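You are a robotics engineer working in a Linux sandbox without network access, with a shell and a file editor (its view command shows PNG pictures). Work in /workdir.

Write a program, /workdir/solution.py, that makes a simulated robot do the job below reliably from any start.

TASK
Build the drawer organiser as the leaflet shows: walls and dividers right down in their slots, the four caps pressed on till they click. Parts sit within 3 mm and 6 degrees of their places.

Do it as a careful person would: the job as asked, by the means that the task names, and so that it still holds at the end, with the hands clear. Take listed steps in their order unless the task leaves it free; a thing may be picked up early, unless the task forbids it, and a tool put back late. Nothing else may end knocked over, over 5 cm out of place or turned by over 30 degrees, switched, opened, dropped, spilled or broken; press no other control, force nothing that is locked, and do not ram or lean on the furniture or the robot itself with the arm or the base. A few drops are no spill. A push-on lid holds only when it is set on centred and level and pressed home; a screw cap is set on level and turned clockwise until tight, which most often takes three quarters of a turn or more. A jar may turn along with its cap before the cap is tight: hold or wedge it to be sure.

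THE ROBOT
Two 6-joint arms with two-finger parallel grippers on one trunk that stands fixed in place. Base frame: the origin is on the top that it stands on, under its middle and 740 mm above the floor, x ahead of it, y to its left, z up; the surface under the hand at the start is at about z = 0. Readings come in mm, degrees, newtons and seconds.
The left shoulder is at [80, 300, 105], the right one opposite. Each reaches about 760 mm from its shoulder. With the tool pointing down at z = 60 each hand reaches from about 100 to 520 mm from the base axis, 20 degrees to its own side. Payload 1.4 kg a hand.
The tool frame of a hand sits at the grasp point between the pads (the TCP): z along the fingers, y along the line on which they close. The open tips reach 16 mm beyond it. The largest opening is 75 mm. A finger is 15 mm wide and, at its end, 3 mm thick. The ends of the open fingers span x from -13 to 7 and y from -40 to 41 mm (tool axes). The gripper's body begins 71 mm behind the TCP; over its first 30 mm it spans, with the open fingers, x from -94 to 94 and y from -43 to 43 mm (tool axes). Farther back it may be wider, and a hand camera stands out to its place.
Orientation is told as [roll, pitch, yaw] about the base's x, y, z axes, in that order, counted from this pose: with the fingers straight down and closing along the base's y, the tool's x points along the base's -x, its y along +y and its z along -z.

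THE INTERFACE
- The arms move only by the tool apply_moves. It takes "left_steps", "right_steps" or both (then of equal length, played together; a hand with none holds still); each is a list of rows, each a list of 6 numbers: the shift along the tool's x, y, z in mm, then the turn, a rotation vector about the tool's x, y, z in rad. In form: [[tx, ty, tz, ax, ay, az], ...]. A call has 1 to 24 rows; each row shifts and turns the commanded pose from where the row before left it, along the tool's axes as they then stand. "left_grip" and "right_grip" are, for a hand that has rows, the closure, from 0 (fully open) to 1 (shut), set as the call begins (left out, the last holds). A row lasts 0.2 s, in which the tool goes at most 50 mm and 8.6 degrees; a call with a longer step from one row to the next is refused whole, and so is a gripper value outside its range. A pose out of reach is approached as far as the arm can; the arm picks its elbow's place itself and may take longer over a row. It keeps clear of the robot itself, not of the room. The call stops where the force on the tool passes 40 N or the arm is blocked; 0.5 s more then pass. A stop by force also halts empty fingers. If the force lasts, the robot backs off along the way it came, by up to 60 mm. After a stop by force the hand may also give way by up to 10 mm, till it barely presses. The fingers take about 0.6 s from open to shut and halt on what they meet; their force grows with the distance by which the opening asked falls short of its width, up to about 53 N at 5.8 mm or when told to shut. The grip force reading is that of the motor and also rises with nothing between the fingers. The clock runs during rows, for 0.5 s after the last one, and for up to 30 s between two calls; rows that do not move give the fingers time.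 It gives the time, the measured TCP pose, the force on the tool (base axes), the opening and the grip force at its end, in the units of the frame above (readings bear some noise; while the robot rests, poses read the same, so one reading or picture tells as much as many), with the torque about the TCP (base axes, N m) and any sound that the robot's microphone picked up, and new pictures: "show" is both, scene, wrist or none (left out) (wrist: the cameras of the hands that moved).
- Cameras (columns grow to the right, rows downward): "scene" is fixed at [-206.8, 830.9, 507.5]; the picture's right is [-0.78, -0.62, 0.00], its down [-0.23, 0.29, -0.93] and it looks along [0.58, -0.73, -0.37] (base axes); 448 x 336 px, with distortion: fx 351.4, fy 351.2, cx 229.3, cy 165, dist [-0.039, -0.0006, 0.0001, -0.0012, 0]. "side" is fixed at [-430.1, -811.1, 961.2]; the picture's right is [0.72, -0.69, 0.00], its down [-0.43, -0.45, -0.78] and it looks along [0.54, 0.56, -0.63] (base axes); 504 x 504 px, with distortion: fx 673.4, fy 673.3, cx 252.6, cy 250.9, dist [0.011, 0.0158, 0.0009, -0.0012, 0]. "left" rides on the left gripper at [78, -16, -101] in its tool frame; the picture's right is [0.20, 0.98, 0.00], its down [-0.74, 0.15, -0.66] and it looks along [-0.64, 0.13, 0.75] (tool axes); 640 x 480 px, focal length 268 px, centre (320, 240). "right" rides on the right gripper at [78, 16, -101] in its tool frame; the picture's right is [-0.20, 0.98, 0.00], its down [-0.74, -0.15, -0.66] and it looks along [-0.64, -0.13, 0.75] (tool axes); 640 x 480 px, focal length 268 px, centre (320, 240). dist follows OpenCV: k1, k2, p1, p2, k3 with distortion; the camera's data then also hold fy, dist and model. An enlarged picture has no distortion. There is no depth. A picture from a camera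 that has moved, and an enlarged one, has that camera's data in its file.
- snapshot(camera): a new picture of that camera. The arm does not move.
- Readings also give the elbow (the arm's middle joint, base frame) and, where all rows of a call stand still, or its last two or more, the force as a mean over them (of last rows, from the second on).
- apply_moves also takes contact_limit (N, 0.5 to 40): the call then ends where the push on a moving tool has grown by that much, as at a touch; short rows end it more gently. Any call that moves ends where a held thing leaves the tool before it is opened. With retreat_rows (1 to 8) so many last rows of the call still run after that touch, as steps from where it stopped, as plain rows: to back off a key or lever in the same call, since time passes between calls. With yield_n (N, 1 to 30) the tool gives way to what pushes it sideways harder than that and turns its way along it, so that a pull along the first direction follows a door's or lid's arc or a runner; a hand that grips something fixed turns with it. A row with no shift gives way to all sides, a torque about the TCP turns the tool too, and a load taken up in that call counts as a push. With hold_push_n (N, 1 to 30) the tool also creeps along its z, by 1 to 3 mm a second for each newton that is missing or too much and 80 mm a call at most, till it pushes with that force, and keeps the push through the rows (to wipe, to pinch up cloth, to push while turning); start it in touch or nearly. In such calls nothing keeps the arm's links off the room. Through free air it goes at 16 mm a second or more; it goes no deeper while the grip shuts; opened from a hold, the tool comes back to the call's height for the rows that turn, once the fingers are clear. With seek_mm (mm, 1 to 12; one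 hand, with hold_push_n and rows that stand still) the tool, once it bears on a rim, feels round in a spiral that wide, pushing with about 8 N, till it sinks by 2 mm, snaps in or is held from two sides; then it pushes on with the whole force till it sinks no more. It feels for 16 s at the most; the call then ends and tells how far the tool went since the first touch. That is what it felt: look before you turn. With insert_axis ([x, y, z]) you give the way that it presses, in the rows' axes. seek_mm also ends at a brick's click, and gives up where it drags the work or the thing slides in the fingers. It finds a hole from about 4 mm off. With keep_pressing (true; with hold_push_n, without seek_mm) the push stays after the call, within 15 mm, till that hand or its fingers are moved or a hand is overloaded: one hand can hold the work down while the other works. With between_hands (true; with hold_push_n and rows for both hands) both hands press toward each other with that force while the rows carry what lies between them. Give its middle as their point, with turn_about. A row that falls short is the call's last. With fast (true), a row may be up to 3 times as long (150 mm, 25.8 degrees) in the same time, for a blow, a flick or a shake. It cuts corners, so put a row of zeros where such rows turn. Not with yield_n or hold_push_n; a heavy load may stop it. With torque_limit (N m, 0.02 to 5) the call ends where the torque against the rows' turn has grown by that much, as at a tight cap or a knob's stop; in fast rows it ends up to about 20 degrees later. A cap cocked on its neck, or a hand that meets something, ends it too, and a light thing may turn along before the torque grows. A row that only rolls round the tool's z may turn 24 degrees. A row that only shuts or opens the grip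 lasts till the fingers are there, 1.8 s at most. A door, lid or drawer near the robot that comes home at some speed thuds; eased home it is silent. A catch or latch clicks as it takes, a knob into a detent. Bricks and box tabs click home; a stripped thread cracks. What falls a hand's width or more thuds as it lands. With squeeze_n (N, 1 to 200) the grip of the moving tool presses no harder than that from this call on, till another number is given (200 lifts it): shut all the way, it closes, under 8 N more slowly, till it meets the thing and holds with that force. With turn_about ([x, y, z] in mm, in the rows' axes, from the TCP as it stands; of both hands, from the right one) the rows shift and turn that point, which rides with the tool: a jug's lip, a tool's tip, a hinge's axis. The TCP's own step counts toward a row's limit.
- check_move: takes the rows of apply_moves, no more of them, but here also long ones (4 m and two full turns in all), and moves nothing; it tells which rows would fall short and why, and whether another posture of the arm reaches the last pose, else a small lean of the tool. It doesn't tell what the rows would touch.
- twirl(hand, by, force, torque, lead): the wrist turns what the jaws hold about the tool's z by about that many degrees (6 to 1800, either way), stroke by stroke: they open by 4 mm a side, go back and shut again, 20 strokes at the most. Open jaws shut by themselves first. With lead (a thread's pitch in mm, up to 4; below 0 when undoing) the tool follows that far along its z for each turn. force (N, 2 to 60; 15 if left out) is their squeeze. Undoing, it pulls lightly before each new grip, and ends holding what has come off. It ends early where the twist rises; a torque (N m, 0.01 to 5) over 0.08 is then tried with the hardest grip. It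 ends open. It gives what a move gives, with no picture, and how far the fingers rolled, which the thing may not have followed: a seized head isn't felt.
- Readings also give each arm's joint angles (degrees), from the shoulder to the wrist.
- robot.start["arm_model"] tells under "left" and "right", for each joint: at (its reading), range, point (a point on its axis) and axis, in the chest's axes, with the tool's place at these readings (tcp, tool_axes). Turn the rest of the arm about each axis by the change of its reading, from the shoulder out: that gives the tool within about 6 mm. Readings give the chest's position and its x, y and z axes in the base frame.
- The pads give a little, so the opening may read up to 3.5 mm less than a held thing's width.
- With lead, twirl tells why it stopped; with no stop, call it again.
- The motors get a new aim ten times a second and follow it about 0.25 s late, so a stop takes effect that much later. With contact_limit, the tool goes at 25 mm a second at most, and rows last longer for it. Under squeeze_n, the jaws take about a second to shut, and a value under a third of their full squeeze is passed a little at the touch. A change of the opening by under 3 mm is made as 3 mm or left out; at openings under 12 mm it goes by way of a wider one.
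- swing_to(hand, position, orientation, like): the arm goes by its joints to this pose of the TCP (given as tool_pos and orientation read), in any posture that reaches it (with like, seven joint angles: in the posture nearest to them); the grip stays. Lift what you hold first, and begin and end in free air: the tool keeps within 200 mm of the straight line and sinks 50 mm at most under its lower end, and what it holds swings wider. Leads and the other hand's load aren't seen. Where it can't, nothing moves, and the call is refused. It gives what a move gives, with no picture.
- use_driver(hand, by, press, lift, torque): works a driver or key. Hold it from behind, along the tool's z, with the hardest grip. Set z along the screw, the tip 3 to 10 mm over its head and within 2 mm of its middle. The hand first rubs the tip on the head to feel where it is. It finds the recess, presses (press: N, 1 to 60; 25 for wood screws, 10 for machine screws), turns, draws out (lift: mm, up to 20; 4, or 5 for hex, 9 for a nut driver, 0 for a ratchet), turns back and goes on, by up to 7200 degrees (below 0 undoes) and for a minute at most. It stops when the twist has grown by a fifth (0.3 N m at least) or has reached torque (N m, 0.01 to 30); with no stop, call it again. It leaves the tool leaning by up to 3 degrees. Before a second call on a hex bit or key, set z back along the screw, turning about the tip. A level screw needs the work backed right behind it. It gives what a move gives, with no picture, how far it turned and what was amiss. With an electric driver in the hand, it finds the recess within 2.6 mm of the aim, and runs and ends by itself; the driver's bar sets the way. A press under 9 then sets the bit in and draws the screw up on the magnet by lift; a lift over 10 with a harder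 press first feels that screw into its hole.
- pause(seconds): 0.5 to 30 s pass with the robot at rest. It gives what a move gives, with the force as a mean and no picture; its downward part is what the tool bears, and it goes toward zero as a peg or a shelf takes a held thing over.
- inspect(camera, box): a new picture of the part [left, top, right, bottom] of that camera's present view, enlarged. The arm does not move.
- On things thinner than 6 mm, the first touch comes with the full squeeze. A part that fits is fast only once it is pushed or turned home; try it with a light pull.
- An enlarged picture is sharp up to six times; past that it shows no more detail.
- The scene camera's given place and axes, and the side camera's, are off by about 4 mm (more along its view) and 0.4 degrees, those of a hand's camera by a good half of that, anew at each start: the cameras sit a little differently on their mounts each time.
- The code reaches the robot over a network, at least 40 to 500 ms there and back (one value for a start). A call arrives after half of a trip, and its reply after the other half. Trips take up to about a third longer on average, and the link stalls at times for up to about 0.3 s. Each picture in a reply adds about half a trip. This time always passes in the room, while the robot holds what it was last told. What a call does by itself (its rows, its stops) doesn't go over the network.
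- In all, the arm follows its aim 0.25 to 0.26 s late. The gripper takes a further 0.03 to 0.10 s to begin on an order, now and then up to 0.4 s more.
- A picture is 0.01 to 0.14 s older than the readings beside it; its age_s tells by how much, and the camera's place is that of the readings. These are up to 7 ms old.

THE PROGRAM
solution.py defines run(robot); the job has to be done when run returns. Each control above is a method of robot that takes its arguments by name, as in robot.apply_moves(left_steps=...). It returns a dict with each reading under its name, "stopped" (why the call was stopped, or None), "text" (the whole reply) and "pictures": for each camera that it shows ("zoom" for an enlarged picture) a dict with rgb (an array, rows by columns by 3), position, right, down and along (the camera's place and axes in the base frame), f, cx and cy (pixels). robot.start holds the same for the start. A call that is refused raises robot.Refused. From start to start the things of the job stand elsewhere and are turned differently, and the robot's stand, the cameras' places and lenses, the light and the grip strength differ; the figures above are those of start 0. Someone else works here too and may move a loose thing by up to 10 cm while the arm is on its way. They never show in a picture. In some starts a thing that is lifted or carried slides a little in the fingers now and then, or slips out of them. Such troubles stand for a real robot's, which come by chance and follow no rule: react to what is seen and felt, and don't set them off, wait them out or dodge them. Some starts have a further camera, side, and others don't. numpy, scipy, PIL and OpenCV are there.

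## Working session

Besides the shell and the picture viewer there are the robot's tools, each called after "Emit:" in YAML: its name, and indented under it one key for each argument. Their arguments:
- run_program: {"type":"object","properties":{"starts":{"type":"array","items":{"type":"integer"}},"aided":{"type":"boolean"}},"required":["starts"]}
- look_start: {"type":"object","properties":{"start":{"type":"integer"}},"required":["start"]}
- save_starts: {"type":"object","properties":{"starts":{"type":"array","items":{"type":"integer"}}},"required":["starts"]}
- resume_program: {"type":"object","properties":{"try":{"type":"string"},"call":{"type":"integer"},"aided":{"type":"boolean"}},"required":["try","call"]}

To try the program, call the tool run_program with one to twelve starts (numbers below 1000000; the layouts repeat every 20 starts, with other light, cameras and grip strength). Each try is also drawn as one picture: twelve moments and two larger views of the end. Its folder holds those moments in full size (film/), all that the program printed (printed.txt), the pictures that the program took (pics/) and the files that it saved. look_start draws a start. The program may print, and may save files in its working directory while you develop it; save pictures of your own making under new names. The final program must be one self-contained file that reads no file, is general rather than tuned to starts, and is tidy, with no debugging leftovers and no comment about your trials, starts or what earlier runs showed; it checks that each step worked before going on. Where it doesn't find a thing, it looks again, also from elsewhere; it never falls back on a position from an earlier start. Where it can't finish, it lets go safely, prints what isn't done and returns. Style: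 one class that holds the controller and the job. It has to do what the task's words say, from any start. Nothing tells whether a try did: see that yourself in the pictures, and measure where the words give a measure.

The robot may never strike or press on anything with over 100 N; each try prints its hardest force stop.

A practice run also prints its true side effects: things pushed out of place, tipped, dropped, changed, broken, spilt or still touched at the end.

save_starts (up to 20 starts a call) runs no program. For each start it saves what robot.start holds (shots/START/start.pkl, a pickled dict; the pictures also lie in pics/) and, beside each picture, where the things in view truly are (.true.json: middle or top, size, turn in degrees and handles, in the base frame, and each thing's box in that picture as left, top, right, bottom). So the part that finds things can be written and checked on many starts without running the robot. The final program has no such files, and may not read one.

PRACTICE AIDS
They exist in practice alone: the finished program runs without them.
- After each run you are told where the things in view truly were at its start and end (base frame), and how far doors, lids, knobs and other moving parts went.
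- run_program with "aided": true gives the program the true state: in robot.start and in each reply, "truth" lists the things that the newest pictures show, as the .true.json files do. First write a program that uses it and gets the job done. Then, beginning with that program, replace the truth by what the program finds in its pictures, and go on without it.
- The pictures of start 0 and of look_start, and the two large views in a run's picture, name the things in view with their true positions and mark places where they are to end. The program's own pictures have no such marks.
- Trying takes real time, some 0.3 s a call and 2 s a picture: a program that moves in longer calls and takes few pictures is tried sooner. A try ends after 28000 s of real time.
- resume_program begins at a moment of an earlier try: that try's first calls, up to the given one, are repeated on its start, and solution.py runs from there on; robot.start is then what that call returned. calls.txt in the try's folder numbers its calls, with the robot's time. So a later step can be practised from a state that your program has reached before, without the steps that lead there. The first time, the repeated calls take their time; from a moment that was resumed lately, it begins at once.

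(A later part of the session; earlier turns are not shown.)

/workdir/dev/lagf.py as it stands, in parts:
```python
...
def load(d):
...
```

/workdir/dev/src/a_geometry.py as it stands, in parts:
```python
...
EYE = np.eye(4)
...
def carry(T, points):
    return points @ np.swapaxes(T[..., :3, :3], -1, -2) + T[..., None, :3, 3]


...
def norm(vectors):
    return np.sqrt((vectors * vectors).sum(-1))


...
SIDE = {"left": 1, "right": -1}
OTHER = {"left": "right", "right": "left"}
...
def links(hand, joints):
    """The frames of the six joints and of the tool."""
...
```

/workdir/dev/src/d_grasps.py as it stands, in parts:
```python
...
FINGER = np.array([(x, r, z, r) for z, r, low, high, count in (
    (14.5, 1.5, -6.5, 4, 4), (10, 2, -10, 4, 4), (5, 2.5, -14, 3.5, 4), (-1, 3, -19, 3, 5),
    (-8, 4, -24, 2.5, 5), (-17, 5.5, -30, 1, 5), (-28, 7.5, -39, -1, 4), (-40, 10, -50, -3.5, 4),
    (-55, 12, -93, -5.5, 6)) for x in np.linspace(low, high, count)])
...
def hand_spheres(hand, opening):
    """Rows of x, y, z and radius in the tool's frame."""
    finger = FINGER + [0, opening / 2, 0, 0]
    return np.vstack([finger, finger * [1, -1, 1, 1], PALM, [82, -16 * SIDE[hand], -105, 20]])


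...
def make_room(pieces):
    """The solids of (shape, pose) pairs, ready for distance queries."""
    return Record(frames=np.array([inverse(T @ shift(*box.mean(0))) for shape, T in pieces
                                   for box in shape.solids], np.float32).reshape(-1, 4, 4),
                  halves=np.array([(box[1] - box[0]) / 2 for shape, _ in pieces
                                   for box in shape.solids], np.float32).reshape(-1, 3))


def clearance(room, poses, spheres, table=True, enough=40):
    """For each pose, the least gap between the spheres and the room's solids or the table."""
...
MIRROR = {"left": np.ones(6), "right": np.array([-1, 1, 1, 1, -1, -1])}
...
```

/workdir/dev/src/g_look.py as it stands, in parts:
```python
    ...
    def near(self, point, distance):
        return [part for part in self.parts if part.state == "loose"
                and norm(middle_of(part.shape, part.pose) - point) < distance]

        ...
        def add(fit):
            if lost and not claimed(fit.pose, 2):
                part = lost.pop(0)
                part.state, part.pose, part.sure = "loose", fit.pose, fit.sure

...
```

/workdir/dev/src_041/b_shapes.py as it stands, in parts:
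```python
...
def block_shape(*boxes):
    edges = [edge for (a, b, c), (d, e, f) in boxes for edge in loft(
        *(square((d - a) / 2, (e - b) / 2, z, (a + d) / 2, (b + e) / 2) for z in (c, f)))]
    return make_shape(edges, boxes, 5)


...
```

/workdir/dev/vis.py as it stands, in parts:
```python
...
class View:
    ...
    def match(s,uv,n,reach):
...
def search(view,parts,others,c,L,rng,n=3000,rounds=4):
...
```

```bash
cd /workdir/dev; cat src/g_look.py
```

```text
    # -----------------------------------------------------------------------------------------
    # Looking

    def camera(self, hand):
        return self.tool(hand) @ self.mount(hand)

    def view(self, hand, points=None):
        """A picture from this hand, enlarged round the points if they fill little of it."""
        camera = self.camera(hand)
        half = 320
        if points is not None:
            pixels, depth = project(Record(pose=camera, focal=268, centre=np.array([320, 240])), points)
            sharpest = max(56, 19000 / depth.min())
            low, high = np.clip([pixels.min(0), pixels.max(0)], 0, [640, 480])
            half = 4 * int(np.ceil(max(sharpest, *((high - low) / [2, 1.5] + 8)) / 4))
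        if half < 260:
            size = np.array([half, half * 3 // 4])
            middle = np.clip(np.int32((low + high) / 2), size, [640, 480] - size)
            box = np.r_[middle - size, middle + size].tolist()
            picture = self.robot.inspect(camera=hand, box=box)["pictures"]["zoom"]
        else:
            picture = self.robot.snapshot(camera=hand)["pictures"][hand]
        view = make_view(picture, camera, hand, self.arms[hand].opening, self.arms[hand].tint)
        arms = np.vstack([self.body(hand)[:14], self.body(OTHER[hand], True)])
        mask_out(view, arms, np.inf if points is None else depth.max() - 14)
        return view

    def outlooks(self, hand, spots, slants, distances):
        """Random joint angles from which the camera looks at the spots, so many degrees from
        straight down; with each, the way to the camera and how many of the spots are hidden."""
        def spin(axis, low, high):
            return turn(axis, self.random.uniform(low, high, 4000))

        target = spots.mean(0)
        cameras = (shift(*target) @ spin("z", -180, 180) @ spin("y", *slants)
                   @ shift(z=self.random.uniform(*distances, 4000)) @ spin("z", -180, 180)
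                   @ DOWN @ spin("x", -32, -12) @ spin("y", -25, 25))
        tools = cameras @ inverse(self.mount(hand))
        keep, spheres = (self.leeway(hand, tools) > 8) & (tools[:, 2, 2] < -.35), self.bulk(hand, 0)
        keep[keep] = clearance(self.room(), tools[keep], spheres) > 22
        keep[keep] = clearance(make_room([]), tools[keep], spheres, enough=200) > CLUTTER + 22
        eyes = cameras[keep, None, :3, 3]
        unseen = hidden(self.room(*self.near(target, 25)), eyes, spots)
        if self.arms[OTHER[hand]].part:
            other = self.body(OTHER[hand])
            unseen |= behind_spheres(self.body(OTHER[hand], True), eyes, spots)
            swept = np.vstack([other, other - [0, 0, 70, 0]])
            crowded = sphere_gaps(swept[::2], tools[keep], spheres[::2]) < 35
            unseen = unseen + 99 * crowded[:, None]
        return self.joints_for(hand, tools[keep]), eyes[:, 0] - target, unseen.sum(1)

    def go_to_see(self, hand, target, others=(), hurry=1, distance=160):
        """Takes the hand to a clear view of target, from another side than the other views."""
        spots = target + [(0, 0, 14), (9, 9, 0), (9, -9, 0), (-9, 9, 0), (-9, -9, 0)]
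        joints, ways, cost = self.outlooks(hand, spots, (10, 55), (distance, distance + 140))
        cost = cost + norm(ways) / 100 + hurry * norm(joints - self.arms[hand].joints) / 120
        for view in others:
            way = view.pose[:3, 3] - target
            cost += 10 * np.maximum(ways @ way / norm(way) / norm(ways) - .6, 0)
        return any(self.travel(hand, joints[index], 0) for index in np.argsort(cost)[:3])

    def witness(self, hand):
        """Takes the other hand to where it sees the held part across this hand's line of sight."""
        part, tool = self.arms[hand].part, self.tool(hand)
        feet = FEET[part.kind]
        spots = carry(tool @ part.hold, np.vstack([feet, feet + [0, 0, 5], part.shape.middle]))
        joints, ways, cost = self.outlooks(OTHER[hand], spots, (40, 80), (160, 520))
        sight = self.camera(hand)[:3, 3] - spots.mean(0)
        cost = (cost + norm(ways) / 200 + 6 * (ways @ sight / norm(sight) / norm(ways)) ** 2
                - 1.5 * np.abs(ways @ tool[:3, 1]) / norm(ways))
        say("witness", np.sort(cost)[:1], ways[np.argsort(cost)[:1]])
        return any(cost[index] < 50 and self.travel(OTHER[hand], joints[index], 0)
                   for index in np.argsort(cost)[:3])

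    def near(self, point, distance):
        return [part for part in self.parts if part.state == "loose"
                and norm(middle_of(part.shape, part.pose) - point) < distance]

    def look_at(self, target, radius, earlier=(), count=3):
        """Close views of a ball round target from several sides."""
        views = []
        for hand in sorted(SIDE, key=lambda hand: -target[1] * SIDE[hand]) * 2:
            while (len(views) < count and not self.arms[hand].part
                   and self.go_to_see(hand, target, [*earlier, *views], 1, 130 + radius)):
                views.append(self.view(hand, target + radius * COMPASS))
        return views

    def blockers(self, part=None):
        """The (shape, pose) pairs that can hide a part."""
        return [(self.assembly, self.bottom()), *self.racks,
                *((other.shape, other.pose) for other in self.parts
                  if other.state == "loose" and other is not part)]

    def follow_bottom(self, hand, just_seen=False):
        """Calibrates by a new view from this hand, looking wider and wider for a bottom that was
        moved; returns the view, or None."""
        before, view = self.doubt.copy(), self.view(hand)
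        for distance, degrees in ((0, 0) if just_seen else (1, .4), (5, 2), (20, 6), (50, 15)):
            self.unsettle(distance, degrees)
            start = self.state[-3:].copy()  # dev
            if self.calibrate([view]):
                say("plate", hand, distance, self.state[-3:] - start)
                shot(self, [view], [(self.assembly, self.bottom())] + self.in_hands(), "plate")
                return view
            self.doubt = before.copy()
        say("NO PLATE", hand)
        shot(self, [view], [(self.assembly, self.bottom())] + self.in_hands(), "noplate")
        return None

    def over_bottom(self, point):
        return (np.abs(carry(inverse(self.bottom()), point[None])[0, :2]) < [150, 115]).all()

    # -----------------------------------------------------------------------------------------
    # Finding things

    def get_bearings(self):
        """Finds the bottom, and from views of it each arm's errors and each camera's tint."""
        self.fixtures, found = [(UNSEEN, EYE)], False
        for hand, arm in self.arms.items():
            tints, views = [], []
            for index in range(20):
                if len(views) == 11:
                    break
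                if found and index >= len(CALIBRATION_POSES):
                    target = self.bottom()[:3, 3] + self.random.uniform(-1, 1, 3) * [60, 60, 0]
                    arrived = self.go_to_see(hand, target, views[-1:], -2 * (index % 2))
                else:
                    joints = CALIBRATION_POSES[index % len(CALIBRATION_POSES)]
                    arrived = self.travel(hand, joints * MIRROR[hand], 0)
                if not arrived:
                    continue
                view = self.view(hand)
                tints.append(table_colours(view))
                rough = None if found else self.spot_bottom(view)
                if rough is not None:
                    self.place_bottom(hand, rough)
                if (found or rough is not None) and self.calibrate([view]):
                    found = True
                    views.append(view)
            if len(views) < 4:
                raise RuntimeError("the bottom was not found")
            arm.tint = np.median(np.vstack(tints[:len(CALIBRATION_POSES)]), 0)

    def look_round(self, jitter=0):
        return [self.view(hand) for hand, joints in product(SIDE, OVERVIEW_POSES)
                if not self.arms[hand].part
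                and self.travel(hand, joints * MIRROR[hand] + self.random.uniform(-1, 1, 6) * jitter, 0)]

    def find_racks(self, views):
        """Finds the racks with their panels, and the leaflet; returns whether the racks are sure."""
        pieces, fits = [(SHAPES["bottom"], self.bottom())], {}
        for index in (1, 0, 1, 0):
            if index not in fits:
                fit = find_rack(views, *RACKS[index], make_room(pieces), self.random)
                say("rack", float(fit.quality), fit.pose[:3, 3])
                if fit.quality > .45:
                    fits[index] = fit
                    pieces.append((block_shape([(-120, -110, 0), (120, 110, 60)]), fit.pose))
        if len(fits) < 2:
            return False
        for index, (rack, load) in enumerate(RACKS):
            self.racks.append((rack, fits[index].pose))
            self.parts += [make_part(kind, fits[index].pose @ T) for kind, T in load]
        leaflet = find_leaflet(views, self.random)
        self.fixtures = [] if leaflet is None else [(STAND, leaflet)]
        return True

    def in_rack(self, part):
        """Whether the part is a panel that stands between a rack's holders."""
        return part.state == "loose" and any(
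            kind == part.kind and (np.abs((inverse(T @ slot) @ part.pose)[:3, 3]) < [40, 8, 5]).all()
            for (_, T), (_, load) in zip(self.racks, RACKS) for kind, slot in load)

    def follow_racks(self, views):
        """Finds a rack anew that has been moved, and with it what lies on it."""
        for index, (rack, T) in enumerate(self.racks):
            low, high = rack.solids[0]
            middle, half = (low + high) / 2, (high - low) / 2
            riders = [part for part in self.parts if part.state == "loose"
                      and (np.abs(middle_of(part.shape, inverse(T) @ part.pose) - middle) < half)[:2].all()]
            slots = [(SHAPES[kind], slot) for kind, slot in RACKS[index][1]
                     if any(apart(part.shape, part.pose, T @ slot @ ALIKE[kind]).min() < 12
                            for part in riders if part.kind == kind)]
            shape = joined([(rack, EYE), *slots])
            still = locate(views, shape, T, doubts(3, 3, 1.5, .3, .3, 1))
            if still.count > 300 and still.quality < .4:
                fit = locate(views, shape, T, doubts(20, 20, .5, .1, .1, 6))
                say("rack again", float(still.quality), float(fit.quality), fit.count, fit.pose[:3, 3] - T[:3, 3])
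                if fit.quality > max(.45, still.quality + .2):
                    self.racks[index] = rack, fit.pose
                    for part in riders:
                        part.pose = fit.pose @ inverse(T) @ part.pose
            else: say("rack still", float(still.quality), still.count)

    def examine(self, part, T, quick=False):
        """The best fit of a part near the pose T, from up to three rounds of views, or None."""
        kind, shape, earlier, best = part.kind, part.shape, [], None
        for _ in range(3):
            views = self.look_at(middle_of(shape, T), shape.radius + 20, earlier)
            if not views:
                break
            if part.failures:
                self.follow_racks(views)
            others = self.blockers(part)
            fit = (find_small(views, kind, middle_of(shape, T), others, self.random) if kind in SMALL
                   else find_panel(views, kind, [T], others, self.random))
            fit.sure = fit.quality > (.68 if kind in SMALL else .55) and fit.margin > 20
            say("examine", kind, middle_of(shape, fit.pose), "q", float(fit.quality), "mg", float(fit.margin), "col", float(fit.colour), "tilt", float(np.degrees(np.arccos(fit.pose[2, 2]))))
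            shot(self, views, [(shape, fit.pose)], "examine", T, others)
            if fit.colour < .5:
                break
            if best is None or (fit.sure, fit.quality) > (best.sure, best.quality):
                best, T = fit, fit.pose
            if fit.sure or quick:
                break
            earlier = views
        return best if best and best.quality > (.3 if kind == "cap" else .45) else None

    def find_lost(self, kind, views):
        """Finds the lost parts of this kind in views of the whole table."""
        shape, lost, doubtful = SHAPES[kind], self.all_of(kind, "lost"), []

        def claimed(T, gap):
            known = self.all_of(kind, "loose", "placed")
            room = make_room([(shape, self.whereabouts(part)) for part in known])
            return gaps_at(room, middle_of(shape, T[None]))[0] < gap

        def add(fit):
            if lost and not claimed(fit.pose, 2):
                part = lost.pop(0)
                part.state, part.pose, part.sure = "loose", fit.pose, fit.sure

        for part in lost:
            part.sought = True
        if kind in SMALL:
            guesses = [shift(*spot - shape.middle) for spot in find_spots(views, kind, self.room())]
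        else:
            seats = [self.bottom() @ place @ shift(z=z)
                     for _, place in self.open_places([kind]) for z in (0, 30)]
            fit = find_panel(views, kind, [lost[0].pose, *seats], self.blockers(), self.random)
            say("panel", kind, middle_of(shape, fit.pose), float(fit.quality), float(fit.colour))
            shot(self, views, [(shape, fit.pose)], "panel", lost[0].pose, self.blockers())
            guesses = [fit.pose]
        for T in guesses:
            if lost and not claimed(T, 9 if kind in SMALL else 0):
                fit = self.examine(lost[0], T, kind == "cap")
                if fit and (fit.sure or kind == "cap" and fit.colour > .7):
                    add(fit)
                elif fit:
                    doubtful.append(fit)
        for fit in sorted(doubtful, key=lambda fit: -fit.quality):
            add(fit)

    def all_of(self, kind, *states):
        return [part for part in self.parts if part.kind == kind and part.state in states]

    def whereabouts(self, part):
        for hand, arm in self.arms.items():
            if arm.part is part:
                return self.tool(hand) @ part.hold
        return self.bottom() @ part.place if part.state == "placed" else part.pose

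    def survey(self):
        """Finds the racks, the leaflet, the posts and the caps."""
        for jitter in (0, 6, 10):
            views = self.look_round(jitter)
            if self.find_racks(views):
                break
        else:
            raise RuntimeError("the racks were not found")
        for kind in SMALL:
            self.parts += [make_part(kind, self.bottom(), "lost") for _ in PLACES[kind]]
            self.find_lost(kind, views)

    def sight(self, hand, part):
        """Corrects a part's pose from the hand that is about to grip it; returns whether it shows."""
        shape, T = part.shape, self.whereabouts(part)
        views, others = [self.view(hand, carry(T, shape.points))], self.blockers(part)
        if part.state == "held":
            views.append(of_held(self.view(OTHER[hand], carry(T, shape.points))))
            spread = doubts(1.5, 1.5, 1.5, 1, 1, 1)
        elif part.kind in SMALL:
            spread = doubts(1.5, 1.5, .7, 1.5, 1.5, 2)
        else:
            spread = doubts(2, 2, .4, .7, .2, .5, T)
        fit = locate(views, shape, T, spread, others)
        say("sight", part.kind, hand, "q", float(fit.quality), fit.count, deg(untwist(fit.pose @ inverse(T), carry(T, shape.middle[None])[0])))
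        shot(self, views, [(shape, fit.pose)], "sight", T, others)
        seen = fit.quality > .5 and fit.count > 15
        part.pose = fit.pose if seen else T
        return seen

    def check_hold(self, hand, witnessed):
        """Corrects the held part's pose in the hand, allowing for it having slid between the pads;
        returns whether that pose is sure."""
        part, hands = self.arms[hand].part, [hand, OTHER[hand]][:1 + witnessed]
        views = [self.view(each, carry(self.whereabouts(part), part.shape.points)) for each in hands]
        if witnessed and self.over_bottom(self.whereabouts(part)[:3, 3]):
            self.calibrate(views[1:])
        views[0] = of_held(views[0])
        views[0].pose, tool, others = self.camera(hand), self.tool(hand), self.blockers()
        T, small = tool @ part.hold, part.kind in SMALL
        if witnessed:
            spread = doubts(1, .7, 1, .6, 2 if small else .5, .6, tool)
        else:
            spread = doubts(.6, .6, .5, .6, 2 if small else .4, .6, tool) / (1 + 2 * part.checked)
        fit = firm = refine(views, part.shape, T, spread, others, (10, 8, 6, 4, 3, 2, 2))
        for scale in (1, 3.5):
            spread = doubts(4 * scale, .4, 4 * scale, .3, 6 * scale, .3, tool)
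            slid = locate(views, part.shape, fit.pose, spread, others)
            if (slid.quality > fit.quality + (.03 if witnessed else .08)
                    and apart(part.shape, slid.pose, fit.pose) > 1
                    and gaps_at(make_room([(part.shape, slid.pose)]), carry(tool, PAD)).min() < 2):
                fit = slid
            if fit.quality > .6:
                break
        say("hold", len(views), float(firm.quality), float(slid.quality), fit.count, "mv", float(apart(part.shape, slid.pose, firm.pose)), "SLID" * int(fit is not firm), deg(untwist(inverse(tool) @ fit.pose @ inverse(part.hold), part.hold[:3, 3])))
        shot(self, views, [(part.shape, fit.pose)], "hold", T, others)
        if fit.quality > .45:
            part.hold, part.checked = inverse(tool) @ fit.pose, True
        return fit.quality > .45 and (witnessed or fit is firm)

    def check_seat(self, part, views):
        """The fit of a placed part, which may stand too high in its slot."""
        seat = self.bottom() @ part.place
        others = [(SHAPES["bottom"], self.bottom())] + [
            (other.shape, self.whereabouts(other)) for other in self.parts
            if other is not part and other.state != "lost"]
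        pitch = 3 if part.kind in SMALL else .4
        firm = refine(views, part.shape, seat, doubts(.7, .7, 1, 1, pitch, .4, seat), others, (4, 3, 2, 2))
        high = locate(views, part.shape, shift(z=4) @ seat, doubts(1, 1, 6, 1, pitch + 2, .5, seat), others)
        fit = high if high.quality > firm.quality + .12 else firm
        fit.heights = (carry(inverse(seat) @ fit.pose, FEET[part.kind]) - FEET[part.kind])[:, 2]
        say("seat", part.kind, float(firm.quality), float(high.quality), fit.count, fit.heights)
        return fit
```

```bash
cd /workdir/dev; cat dbg.py | head -30; cat > ev.py <<'EOF'
import re,glob,pickle,numpy as np
ev=[]; ok=[]
for d in sorted(glob.glob('/workdir/runs/0[34]*_start*')):
    try: L=open(d+'/log.txt').read().split('\n')
    except: continue
    J={'left':None,'right':None}; W={'left':75,'right':75}
    for l in L:
        m=re.match(r'(\d+) apply_moves (left|right) rows (\d+) pos (\[.*?\]).* w ([\d.]+) J (\[.*?\]) (.*)',l)
        if not m: continue
        h=m[2]; r=np.array(eval(m[6])); J[h]=r; W[h]=float(m[5])
        if J['left'] is None or J['right'] is None: continue
        rec=dict(run=d.split('/')[-1],n=int(m[1]),hand=h,J={k:v.copy() for k,v in J.items()},W=dict(W),pos=np.array(eval(m[4])),text=m[7])
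        (ev if 'out of reach' in l else ok).append(rec)
pickle.dump((ev,ok),open('/tmp/ev.pkl','wb')); print(len(ev),len(ok))
for e in ev[:0]: print(e)
EOF
python3 ev.py; grep -h "out of reach" ../runs/043_start249/log.txt ../runs/041_start223/log.txt | cut -c1-330; python3 - <<'EOF'
import pickle,json
s=pickle.load(open('/workdir/shots/0/start.pkl','rb'))
print([k for k in s]); 
for j in s['arm_model']['left']['joints'] if isinstance(s['arm_model']['left'],dict) and 'joints' in s['arm_model']['left'] else [s['arm_model']['left']]: print(j)
EOF
```

```text
import glob,pickle,os,time
HERE=os.path.dirname(os.path.abspath('/workdir/dev/dbg.py'))
SRC='/tmp/all_src%d.py'%(os.getpid()%2 if 0 else os.getpid()); open(SRC,'w').write(''.join(open(f).read() for f in sorted(glob.glob('/workdir/dev/src/*.py'))))
exec(compile(open(SRC).read(),SRC,'exec')); import atexit; atexit.register(os.remove,SRC)
np.set_printoptions(precision=2,suppress=True,linewidth=190); cv2.setNumThreads(1)
def canvas(v,k=1,g=.7): return cv2.resize(np.uint8(255*np.clip(v.image[...,::-1]/255.,0,1)**g),None,fx=k,fy=k,interpolation=cv2.INTER_CUBIC)
def draw(v,pieces,k=1,img=None,col=(0,255,0),r=6):
    if img is None: img=canvas(v,k)
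    for i,(sh,T) in enumerate(pieces):
        ix=visible_edges(v,sh,T,pieces[:i]+pieces[i+1:])
        for u in project(v,carry(T,sh.points[ix]))[0]: cv2.circle(img,tuple(np.int32(((u+.5)*k-.5)*8)),r,col,-1,cv2.LINE_AA,3)
    return img
def grid(ims,cols,out='/workdir/dev/m.png',size=None):
    if size: ims=[cv2.resize(i,size,interpolation=cv2.INTER_AREA) for i in ims]
    ims=list(ims)
    while len(ims)%cols: ims.append(ims[0]*0)
    cv2.imwrite(out,np.vstack([np.hstack(ims[i:i+cols]) for i in range(0,len(ims),cols)]))
def survey(s): return pickle.load(open(glob.glob(f'/workdir/runs/00[78]_start{s}/log.pkl')[0],'rb'))
def plane(v,T,x0,x1,y0,y1,k):
    X,Y=np.meshgrid(np.arange(x0,x1,1/k),np.arange(y1,y0,-1/k)); u=project(v,carry(T,np.dstack([X,Y,0*X])))[0]
    return cv2.remap(canvas(v),np.float32(u),None,cv2.INTER_CUBIC)
116 37853
273 apply_moves left rows 8 pos [205.3, -197.1, 56.0] F [0.3, 0.3, -0.5] M [0.0, -0.02, -0.01] w 56.2 J [84.1, 51.4, 0.0, 51.7, 71.2, 108.4, -102.0] left hand out of reach, approached as far as the arm can: row 3 (row 3: the arm would meet the other arm; short by 7.0 mm and 0.0 degrees) / left joints allow a turn about the tool'
276 apply_moves left rows 8 pos [205.2, -196.8, 58.1] F [-0.3, 0.2, -0.1] M [-0.02, 0.0, 0.01] w 56.2 J [84.1, 51.5, 0.0, 51.1, 71.7, 108.4, -102.0] left hand out of reach, approached as far as the arm can: row 1 (row 1: the arm would meet the other arm; short by 10.0 mm and 0.0 degrees) / left joints allow a turn about the tool
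279 apply_moves left rows 9 pos [205.1, -196.9, 58.4] F [0.7, -0.1, 0.2] M [0.01, 0.01, -0.01] w 56.2 J [84.1, 51.1, 0.0, 51.8, 71.2, 108.4, -101.9] left hand out of reach, approached as far as the arm can: row 1 (row 1: the arm would meet the other arm; short by 10.0 mm and 0.0 degrees) / left joints allow a turn about the tool
723 apply_moves left rows 24 pos [276.6, -164.1, 126.7] F [0.5, -7.5, 1.3] M [0.0, 0.0, 0.04] w 0.0 J [77.2, 44.1, 0.0, 51.8, 67.5, 143.5, 73.2] left hand out of reach, approached as far as the arm can: row 2 (row 2: the arm would meet the other arm; short by 4.0 mm and 0.0 degrees) / left joints allow a turn about the tool's z 
724 apply_moves right rows 24 pos [292.6, -278.0, 215.3] F [0.5, 0.3, 0.6] M [0.0, 0.02, -0.05] w 0.0 J [-23.8, -32.7, 0.0, 119.9, 72.3, 34.3, -109.7] right hand out of reach, approached as far as the arm can: row 1 (row 1: the arm would meet the other arm; short by 4.0 mm and 1.0 degrees) / right joints allow a turn about the t
725 apply_moves left rows 24 pos [276.4, -164.4, 126.2] F [-0.4, -1.3, 1.5] M [0.0, -0.03, 0.0] w 0.0 J [77.3, 44.2, 0.0, 51.8, 67.5, 143.5, 73.3] left hand out of reach, approached as far as the arm can: row 1 (row 1: the arm would meet the other arm; short by 8.0 mm and 1.0 degrees) / left joints allow a turn about the tool's 
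726 apply_moves right rows 21 pos [292.6, -277.9, 215.3] F [-0.3, 0.0, 0.1] M [0.0, 0.0, 0.03] w 0.0 J [-23.8, -32.7, 0.0, 119.9, 72.3, 34.2, -109.7] right hand out of reach, approached as far as the arm can: row 1 (row 1: the arm would meet the other arm; short by 5.0 mm and 2.0 degrees) / right joints allow a turn about the to
727 apply_moves left rows 24 pos [276.4, -164.3, 126.2] F [-0.4, -3.1, 0.1] M [0.03, -0.02, 0.0] w 0.0 J [77.2, 44.2, 0.0, 51.8, 67.5, 143.5, 73.3] left hand out of reach, approached as far as the arm can: row 1 (row 1: the arm would meet the other arm; short by 9.0 mm and 1.0 degrees) / left joints allow a turn about the tool's
['stopped', 'text', 'time', 'left_tool_pos', 'left_orientation', 'left_force', 'left_moment', 'left_grip_width', 'left_gripper_force', 'left_joint angles', 'left_elbow', 'right_tool_pos', 'right_orientation', 'right_force', 'right_moment', 'right_grip_width', 'right_gripper_force', 'right_joint angles', 'right_elbow', 'chest position', 'chest axes', 'pictures', 'arm_model']
{'at': [0.42, 25.57, 0.0, 78.1, 77.01, 89.74, 0.47], 'range': [[-148.0, 173.0], [-88.0, 118.0], [0.0, 0.0], [2.0, 175.0], [-88.0, 88.0], [2.0, 178.0], [-118.0, 118.0]], 'point': [[60.0, 300.0, -40.9], [80.0, 299.8, 0.0], [80.0, 299.8, 0.0], [193.9, 299.0, 238.2], [446.2, 297.2, 238.6], [484.8, 296.9, 164.1], [444.9, 297.0, 129.3]], 'axis': [[0.0, 0.0, -1.0], [0.0073, 1.0, 0.0], [0.0, 0.0, 0.0], [0.0073, 1.0, 0.0], [0.0073, 1.0, 0.0], [0.9999, -0.0073, -0.0119], [0.0119, 0.0045, 0.9999]], 'slides': [False, False, False, False, False, False, False], 'tcp': [399.3, 296.4, -1.2], 'tool_axes': [[-0.9999, -0.0009, 0.0119], [-0.001, 1.0, -0.0045], [-0.0119, -0.0045, -0.9999]]}
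```

```bash
cd /workdir/dev; cat > ev2.py <<'EOF'
exec(open('dbg.py').read())
ev,ok=pickle.load(open('/tmp/ev.pkl','rb'))
def mine(r): return np.array([-r[0],r[1],r[3],r[4],r[5]-90,-r[6]])
def pick(h,r,pos):
    best=None
    for s5 in (1,-1):
        for s6 in (1,-1):
            j=np.array([-r[0],r[1],r[3],r[4],s5*(r[5]-90),s6*r[6]]); d=norm(links(h,j)[-1][:3,3]-pos)
            if best is None or d<best[0]: best=(d,s5,s6)
    return best
if __name__=='__main__':
    for e in ok[100:20000:3000]: print(e['hand'],pick(e['hand'],e['J'][e['hand']],e['pos']))
EOF
python3 ev2.py
```

```text
right (np.float64(517.8493969449012), -1, -1)
right (np.float64(258.80923467456614), -1, -1)
right (np.float64(436.73854087180257), 1, -1)
right (np.float64(613.5999777025373), 1, -1)
left (np.float64(0.5933567109030256), 1, 1)
left (np.float64(0.5188764202191191), 1, 1)
right (np.float64(597.922375142858), -1, 1)
```

```bash
cd /workdir/dev; cat > ev2.py <<'EOF'
exec(open('dbg.py').read())
ev,ok=pickle.load(open('/tmp/ev.pkl','rb'))
def mine(h,r): return np.array([-r[0],r[1],r[3],r[4],r[5]-90,r[6]])*MIRROR[h]
def bodies(h,j,w):
    f=links(h,j); c=np.array([x[:3,3] for x in f])
    seg=lambda a,b,n:np.linspace(a,b,n)
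    hs=hand_spheres(h,w); H=np.c_[carry(f[-1],hs[:,:3]),hs[:,3]]; n=2*len(FINGER)
    z=lambda p:np.c_[p,np.zeros(len(p))]
    return dict(base=z(seg(c[0]-[0,0,100],c[0],5)),upper=z(seg(c[1],c[2],14)),fore=z(seg(c[2],c[3],14)),wrist=z(seg(c[3],c[4],5)),fing=H[:n],rail=H[n:n+20],motor=H[n+20:n+23],cam=H[n+23:])
def gap(a,b): return (norm(a[:,None,:3]-b[None,:,:3])-a[:,None,3]-b[None,:,3]).min()
def table(e):
    h=e['hand']; A=bodies(h,mine(h,e['J'][h]),e['W'][h]); B=bodies(OTHER[h],mine(OTHER[h],e['J'][OTHER[h]]),e['W'][OTHER[h]])
    return {(a,b):gap(A[a],B[b]) for a in A for b in B}
if __name__=='__main__':
    print(max(norm(links(e['hand'],mine(e['hand'],e['J'][e['hand']]))[-1][:3,3]-e['pos']) for e in ok[::50]))
    last=None
    for e in ev:
        if 'other arm' not in e['text']: continue
        key=(e['run'],e['hand'],tuple(np.round(e['pos']/8)))
        if key==last or (e['run']=='043_start240' and e['n']>222): continue
        last=key
        t=table(e); bones=lambda k:42*sum(x in('base','upper','fore','wrist') for x in k)
        s=sorted(t,key=lambda k:t[k]-bones(k))[:3]
        print(e['run'][-3:],e['n'],e['hand'][0],re.search(r'row (\d+):',e['text'])[1] if (re:=__import__('re')) else 0,'of',' '.join('%s-%s %.0f'%(*k,t[k]-bones(k)) for k in s),e['pos'].round())
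EOF
python3 ev2.py
```

```text
0.9447669528073187
124 646 l 15 of rail-fore 16 fing-fore 22 rail-upper 50 [288. -89. 161.]
144 292 r 3 of rail-fing 38 fing-fing 40 wrist-fing 51 [243. -57.  82.]
145 185 l 5 of wrist-fing 42 rail-fing 43 motor-fing 43 [519. -64.  57.]
145 192 l 4 of wrist-fing 44 motor-fing 46 rail-fing 46 [518. -60.  56.]
145 320 r 12 of fing-wrist 54 fing-motor 57 fing-rail 59 [338.  -9. 143.]
146 382 l 4 of rail-rail 38 fing-rail 44 rail-wrist 47 [ 323. -120.  168.]
147 242 l 6 of rail-fing 24 fing-fing 24 motor-rail 39 [342. -70.  66.]
147 641 r 2 of rail-wrist 51 rail-fore 54 fing-wrist 61 [272.  11. 152.]
150 189 l 1 of rail-fing 38 wrist-fing 44 fing-fing 47 [435.   5.  75.]
153 199 r 14 of fing-wrist 52 fing-motor 56 rail-wrist 62 [405. -30. 165.]
158 700 r 21 of fing-wrist 50 fing-motor 56 rail-wrist 61 [214.  -0. 128.]
161 206 r 3 of fing-wrist 52 fing-motor 54 rail-wrist 60 [ 260. -194.  130.]
171 304 r 5 of wrist-fing 44 fore-fing 50 wrist-rail 55 [ 220. -108.   74.]
171 345 r 3 of wrist-rail 50 motor-rail 54 rail-fing 61 [260. 128. 117.]
172 328 r 3 of rail-fing 35 fing-fing 37 wrist-fing 50 [ 169. -123.   97.]
172 329 l 2 of fing-rail 35 fing-fing 36 fing-wrist 50 [254. -27. 160.]
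172 330 r 1 of rail-fing 34 fing-fing 36 wrist-fing 50 [ 169. -122.   97.]
179 256 r 4 of fing-cam 45 rail-fore 62 fing-fing 62 [354.  34. 181.]
179 260 l 1 of cam-fing 45 fing-fing 61 rail-fing 61 [420.  48.  99.]
181 321 r 4 of fing-rail 48 rail-wrist 52 fing-fing 55 [ 235. -180.  127.]
182 273 r 2 of rail-wrist 48 rail-motor 52 motor-wrist 65 [ 179. -203.  150.]
186 761 l 1 of wrist-fing 33 motor-fing 37 wrist-rail 38 [468. -71. 107.]
186 774 l 1 of wrist-fing 39 wrist-rail 41 motor-fing 42 [468. -70. 110.]
222 293 r 2 of rail-wrist 48 rail-motor 52 motor-wrist 65 [ 177. -202.  152.]
223 723 l 2 of wrist-rail 51 wrist-fing 54 motor-fing 55 [ 277. -164.  127.]
223 724 r 1 of rail-wrist 51 fing-wrist 54 fing-motor 55 [ 293. -278.  215.]
223 725 l 1 of wrist-rail 51 wrist-fing 55 motor-fing 55 [ 276. -164.  126.]
223 726 r 1 of rail-wrist 51 fing-wrist 55 fing-motor 55 [ 293. -278.  215.]
223 727 l 1 of wrist-rail 51 wrist-fing 54 motor-fing 55 [ 276. -164.  126.]
224 221 r 5 of fing-wrist 49 fing-motor 53 fing-rail 56 [ 313. -167.  177.]
232 170 r 12 of fing-upper 43 wrist-fing 54 motor-fing 58 [130. 213. 130.]
240 221 r 5 of upper-rail 26 upper-wrist 32 fore-wrist 33 [ 196. -469.  213.]
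240 222 l 1 of rail-upper 26 fing-upper 29 wrist-upper 32 [ 134. -172.  108.]
244 251 l 5 of fing-upper 16 rail-upper 19 motor-upper 35 [  51. -191.  144.]
248 265 l 4 of wrist-fing 46 motor-fing 50 fing-fing 57 [199.  30.  71.]
249 273 l 3 of fing-upper 28 fing-base 28 rail-upper 31 [ 205. -197.   56.]
```

```bash
cd /workdir/dev; cat > ev3.py <<'EOF'
exec(open('ev2.py').read().split("if __name__")[0])
import re
close=[]
J={h:np.array([mine(h,e['J'][h]) for e in ok]) for h in SIDE}
F={h:links(h,J[h]) for h in SIDE}
d=norm(F['left'][4][:,:3,3]-F['right'][4][:,:3,3]); d2=np.minimum(norm(F['left'][4][:,:3,3]-[60,-300,250]),norm(F['right'][4][:,:3,3]-[60,300,250]))
ix=np.flatnonzero((d<330)|(d2<260)); print(len(ix))
seen=set(); rows=[]
for i in ix:
    key=tuple(np.round(np.r_[J['left'][i],J['right'][i]]/2))
    if key in seen: continue
    seen.add(key); rows.append(ok[i])
print(len(rows))
pickle.dump(rows,open('/tmp/near.pkl','wb'))
H=('fing','rail','motor','cam')
def feats(t):
    g=lambda A,B:min(min(t[a,b],t[b,a]) for a in A for b in B)
    return [g(H,['wrist'])-42,g(H,['fore'])-42,g(H,['upper','base'])-42,g(['wrist'],['wrist','fore','upper'])-84,g(['motor'],H),g(['rail'],['rail']),g(['rail'],['fing']),g(['cam'],H)]
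X=np.array([feats(table(e)) for e in rows])
print('H-wrist H-fore H-upper wrist-arm motor-H rail-rail rail-fing cam-H')
for q in (0,.1,1,3,10): print(q,np.percentile(X,q,axis=0))
last=None
for e in ev:
    if 'other arm' not in e['text']: continue
    key=(e['run'],tuple(np.round(e['pos']/8)))
    if key==last or (e['run']=='043_start240' and e['n']>222) or e['run'][-3:]=='223' and e['n']>723: continue
    last=key; print(e['run'][-3:],e['n'],np.round(feats(table(e))))
EOF
OMP_NUM_THREADS=1 python3 ev3.py
```

```text
7893
4507
H-wrist H-fore H-upper wrist-arm motor-H rail-rail rail-fing cam-H
0 [  6.74  16.02   1.46  28.37   0.37   2.26 -13.95 -13.91]
0.1 [21.22 30.5   4.18 37.62 17.36 21.43  7.7   2.18]
1 [38.12 46.34 36.49 64.41 37.2  34.48 15.87 22.58]
3 [45.21 55.87 58.58 84.47 42.91 44.55 24.22 43.94]
10 [ 57.82  75.23 106.34 112.45  53.29  60.37  36.25  72.24]
124 646 [116.  16.  50.  78.  97. 126. 115.  58.]
144 292 [ 51.  87. 271. 139.  53.  81.  38. 107.]
145 185 [ 42.  86. 218. 127.  43.  73.  43. 107.]
145 192 [ 44.  87. 219. 129.  46.  77.  46. 109.]
145 320 [ 54.  81. 272. 142.  57.  95.  59. 123.]
146 382 [ 47.  88. 224. 120.  47.  38.  44.  99.]
147 242 [ 40.  77. 167.  97.  39.  40.  24. 111.]
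147 641 [ 51.  54. 284. 116.  63.  80.  63. 111.]
150 189 [ 44.  78. 264. 136.  48.  93.  38.  92.]
153 199 [ 52.  72. 273. 123.  56. 112.  84. 125.]
158 700 [ 50.  64. 259. 136.  56. 115.  62. 113.]
161 206 [ 52.  88. 155. 137.  54.  89.  62. 106.]
171 304 [ 44.  50. 260. 131.  55. 128.  58.  95.]
171 345 [50. 73. 99. 94. 54. 71. 61. 67.]
172 328 [ 50.  75. 255. 141.  54.  77.  35. 124.]
172 329 [ 50.  74. 255. 140.  54.  76.  35. 123.]
172 330 [ 50.  74. 255. 140.  54.  76.  34. 123.]
179 256 [ 88.  62. 110.  89.  80. 101.  63.  45.]
179 260 [ 88.  62. 109.  88.  80. 101.  61.  45.]
181 321 [ 52.  75. 146. 121.  56.  82.  48.  69.]
182 273 [ 48.  73. 133.  74.  52.  80.  72.  86.]
186 761 [ 33.  78. 263. 116.  37.  89.  47.  96.]
186 774 [ 39.  83. 259. 119.  42.  77.  48. 102.]
222 293 [ 48.  74. 134.  76.  52.  82.  72.  89.]
223 723 [ 51.  73.  77. 106.  55.  80.  57. 117.]
224 221 [ 49.  68. 144. 136.  53.  85.  56. 139.]
232 170 [ 54.  90.  43. 150.  58. 131.  74. 122.]
240 221 [152.  53.  26.  32. 154. 229. 242. 154.]
240 222 [153.  53.  26.  32. 154. 230. 234. 154.]
244 251 [238.  48.  16.  46. 200. 266. 253. 158.]
248 265 [ 46.  73. 203. 130.  50.  81.  59. 121.]
249 273 [120. 126.  28.  42.  72.  98. 100.  49.]
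```

```bash
cd /workdir/dev; cat > ev4.py <<'EOF'
exec(open('ev2.py').read().split("if __name__")[0])
H=('fing','rail','motor','cam','wrist')
def feats(e):
    h=e['hand']; j=mine(h,e['J'][h]); B=bodies(h,j,e['W'][h]); f=links(h,j)
    trunk=make_room([(block_shape([(-60,-60,0),(90,60,130)],[(-60,-40,0),(50,40,400)]),EYE)])
    return [gap(B[a],B['base'])-42 for a in H]+[min(gap(B[a],B['upper']) for a in H[:4])-42,gap(B['wrist'],B['upper'])-84,norm(f[4][:2,3]-f[0][:2,3]),
      min(clearance(trunk,EYE[None],B[a],False,200)[0] for a in H[:4])]
seen=set(); X=[]; R=[]
for e in ok:
    h=e['hand']; j=mine(h,e['J'][h]); key=(h,)+tuple(np.round(j/2))
    if key in seen or (j[2]<118 and abs(j[0])<60): continue
    seen.add(key); X.append(feats(e)); R.append(e)
X=np.array(X); print(len(X)); print('base: fing rail motor cam wrist | upper: hand wrist | radius | trunk')
for q in (0,.1,1,3,10): print(q,np.percentile(X,q,axis=0).round())
for e in ev:
    if 'body' in e['text'] or 'posture' in e['text']: print(e['run'][-3:],e['n'],np.round(feats(e)),mine(e['hand'],e['J'][e['hand']]),e['pos'],e['text'][60:130])
for i in np.argsort(X[:,:4].min(1))[:8]: print('ok',R[i]['run'][-3:],R[i]['n'],X[i].round(),mine(R[i]['hand'],R[i]['J'][R[i]['hand']]))
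EOF
OMP_NUM_THREADS=1 python3 ev4.py
```

```text
4885
base: fing rail motor cam wrist | upper: hand wrist | radius | trunk
0 [26. 21. 30. 31. 74. -6. 14.  7. -5.]
0.1 [50. 40. 58. 35. 95.  5. 34. 26.  2.]
1 [ 90.  79.  84.  50. 126.  27.  66.  80.  14.]
3 [106.  97. 109.  62. 154.  39.  91. 119.  26.]
10 [130. 121. 136.  85. 185.  63. 113. 175.  46.]
168 267 [118. 111. 123.  24. 170.   5. 105. 158.  58.] [ 94.2 -28.9 136.5  61.9 -57.5 -34.5] [ 176.3 -149.1  131.5] ow 11 (row 11: the arm would meet the robot's body; short by 4.0 mm an
176 703 [128. 117. 108.  26. 146.   8.  95.  83.  92.] [ 82.3 -64.2 147.4  35.5 -36.5  -6.5] [ 178.5 -132.1  169.4] ow 21 (row 21: the arm would meet the robot's body; short by 4.0 mm an
224 756 [121. 125. 153.  78. 221.  55. 146.   1. 198.] [ 20.6 -64.6 117.9  73.5 -10.3 -21.2] [ 168.2 -274.4  235.9] ow 22 (row 22: the arm can't take that pose from this posture; short b
232 162 [239. 221. 240. 154. 279. 143. 167.   1. 148.] [-10.2 -62.9 110.4  49.4 -40.  -38.1] [180.8 190.7 374.4] w 24 (row 24: the arm can't take that pose from this posture; short by
248 316 [131. 119. 115.  28. 153.   8.  97. 139. 200.] [-23.3 -44.2 147.3  34.1  19.3  15.3] [ 276.5 -345.2   96.7] ow 11 (row 11: the arm would meet the robot's body; short by 6.0 mm an
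248 317 [131. 119. 115.  28. 153.   8.  97. 138. 200.] [-23.5 -44.3 147.3  34.1  19.4  15.4] [ 276.3 -345.6   96.9] ow 2 (row 2: the arm would meet the robot's body; short by 4.0 mm and 
248 318 [131. 119. 115.  28. 153.   8.  97. 138. 200.] [-23.5 -44.3 147.3  34.1  19.4  15.4] [ 276.2 -345.6   96.8] ow 2 (row 2: the arm would meet the robot's body; short by 5.0 mm and 
248 319 [131. 119. 115.  28. 153.   8.  97. 138. 200.] [-23.5 -44.3 147.3  34.1  19.4  15.4] [ 276.2 -345.6   96.7] ow 2 (row 2: the arm would meet the robot's body; short by 4.0 mm and 
248 320 [131. 119. 115.  28. 153.   8.  97. 138. 200.] [-23.5 -44.3 147.3  34.1  19.4  15.4] [ 276.2 -345.6   96.7] ow 3 (row 3: the arm would meet the robot's body; short by 4.0 mm and 
248 321 [131. 119. 115.  28. 153.   8.  97. 138. 200.] [-23.5 -44.3 147.3  34.1  19.4  15.4] [ 276.2 -345.5   96.6] ow 2 (row 2: the arm would meet the robot's body; short by 3.0 mm and 
248 322 [131. 119. 115.  28. 153.   8.  97. 138. 200.] [-23.5 -44.3 147.3  34.1  19.4  15.4] [ 276.1 -345.5   96.6] ow 2 (row 2: the arm would meet the robot's body; short by 3.0 mm and 
248 323 [131. 119. 115.  28. 153.   8.  97. 138. 200.] [-23.5 -44.3 147.3  34.1  19.4  15.4] [ 276.1 -345.5   96.5] ow 2 (row 2: the arm would meet the robot's body; short by 3.0 mm and 
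248 324 [131. 119. 115.  28. 153.   8.  97. 138. 200.] [-23.5 -44.3 147.3  34.1  19.4  15.4] [ 276.1 -345.5   96.5] ow 2 (row 2: the arm would meet the robot's body; short by 4.0 mm and 
ok 237 242 [ 33.  21.  30.  89.  74.  11.  15. 101. 120.] [  2.1 -38.8 159.8  54.6 -38.7  98.3]
ok 237 237 [ 34.  22.  38. 102.  91.   5.  34. 103. 124.] [  3.7 -40.1 153.8  62.9 -38.7  96.4]
ok 237 245 [ 36.  23.  31.  89.  74.  12.  14. 103. 121.] [  2.8 -37.7 160.4  52.9 -39.7  97.7]
ok 237 249 [ 47.  25.  42. 107.  95.   7.  39. 103. 132.] [  2.7 -41.1 152.7  63.2 -39.8  98.1]
ok 237 248 [ 26.  25.  43. 107.  96.   7.  39. 104. 113.] [  2.6 -40.4 152.7  63.2 -39.7  97.9]
ok 229 169 [139. 128. 130.  31. 168.  13. 111. 144. 200.] [-11.1 -41.8 142.7  38.6  34.1  14.6]
ok 234 265 [129. 121. 131.  35. 173.  16. 112. 152.  77.] [ 81.2 -34.7 137.8  52.8 -54.2 -26. ]
ok 182 651 [127. 116. 127.  35. 167.  16. 107. 170. 200.] [-22.  -30.3 143.4  39.6  12.7  25. ]
```

```bash
cd /workdir/dev; for r in 244 234 231; do echo == $r; grep -B7 "^FAILED" ../runs/043_start$r/say.txt | grep -v "^calibrate\|^plate\|^witness\|^--\|^checkpoint" | cut -c1-150 | sed 's/  */ /g' | head -42; done
```

```text
== 244
hold 2 0.74 0.83 340 mv 1.16 SLID [ 1.5 0.9 -1.1 -1. 1. -0.3]
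over [-0.3 0.4 11.8]
in 245 [0.2 0.1 0.5]
lower 245 [0.2 0.1 0.5] 0
PLAN 249 post loose [375. 22. 23.] -> [123. -88.] left hand over 10.88 t8 cpu57 mb445
FAILED 251
PLAN 251 post loose [375. 22. 23.] -> [123. -88.] right hand over 11.48 t8 cpu60 mb445
sight post right q 0.74 180 [-0. 1.1 -0.4 1. -2.9 -0.3]
grip miss [ 0. 0. -0.5]
width 23.50
PLAN 261 post held [375. 23. 22.] -> [123. -88.] right hand over 10.37 t9 cpu64 mb445
hold 1 0.69 0.74 183 mv 0.87 [ 0.1 0.1 -0.2 -0.4 -0.6 0.3]
FAILED 264
PLAN 264 post held [375. 23. 22.] -> [123. -88.] right hand over 10.19 t9 cpu69 mb445
hold 1 0.68 0.74 182 mv 0.70 [ 0.1 0. 0. -0. 0.1 -0. ]
FAILED 266
PLAN 266 post held [375. 23. 22.] -> [123. -88.] right hand over 10.19 t9 cpu75 mb445
hold 1 0.67 0.75 182 mv 0.79 [ 0. 0. -0. -0. 0. -0.]
FAILED 268
PLAN 268 post held [375. 23. 22.] -> [123. -88.] right hand over 10.38 t9 cpu82 mb445
hold 1 0.74 0.76 181 mv 0.72 [-0. 0. -0. -0.1 0. -0. ]
FAILED 270
hold 2 0.22 0.88 308 mv 15.94 SLID [ 4.8 0.1 -2.8 0.5 7.3 -0. ]
FAILED 590
== 234
hold 2 0.81 0.84 335 mv 0.20 [ 1.7 0.2 -2.4 0.3 0. -0.1]
FAILED 418
sight short wall right q 0.91 153 [-1. -0.4 0.4 0.4 0.2 -0.1]
grip miss [ 0.2 0.6 -0.3]
width 4.90
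PLAN 541 short wall held [ 281. -396. 9.] -> [-123. 0.] right hand over 14.53 t16 cpu64 mb399
hold 1 0.64 0.90 70 mv 12.03 SLID [ 5.4 0.1 2.1 0.1 5. -0.3]
hold 2 0.48 0.66 208 mv 5.00 SLID [ 2.1 0.6 2.9 -0.5 -0.8 0.1]
FAILED 547
PLAN 547 short wall held [ 281. -396. 9.] -> [-123. 0.] right hand over 14.46 t17 cpu64 mb399
hold 1 0.43 0.93 71 mv 4.69 SLID [-1.8 -0.9 -2. 0.4 1.3 0.3]
hold 2 0.92 0.92 194 mv 0.10 [-0.5 -0.1 -0.3 0.1 -0.4 -0.1]
FAILED 554
hold 2 0.86 0.86 353 mv 0.19 [-0.4 0.2 -0.5 -0.1 -0.6 -0.1]
FAILED 683
hold 2 0.84 0.82 246 mv 0.08 [ 0.6 0.1 -1.2 0.2 0.5 -0. ]
FAILED 834
== 231
PLAN 294 post loose [365. 276. 27.] -> [123. 88.] left hand over 13.58 t9 cpu48 mb401
sight post left q 0.73 141 [ 1.4 0.8 0.6 -1.2 -4.4 6.4]
grip miss [-0.6 -0.1 -0.5]
width 63.10
PLAN 305 post held [364. 278. 28.] -> [123. 88.] left hand over 10.72 t9 cpu50 mb401
[306] STOP stopped in row 5 (left hand): the held thing left the tool; the commanded pose is now the measured one
LOST post 0.00 [376.3 237.3 93.6]
FAILED 307
```

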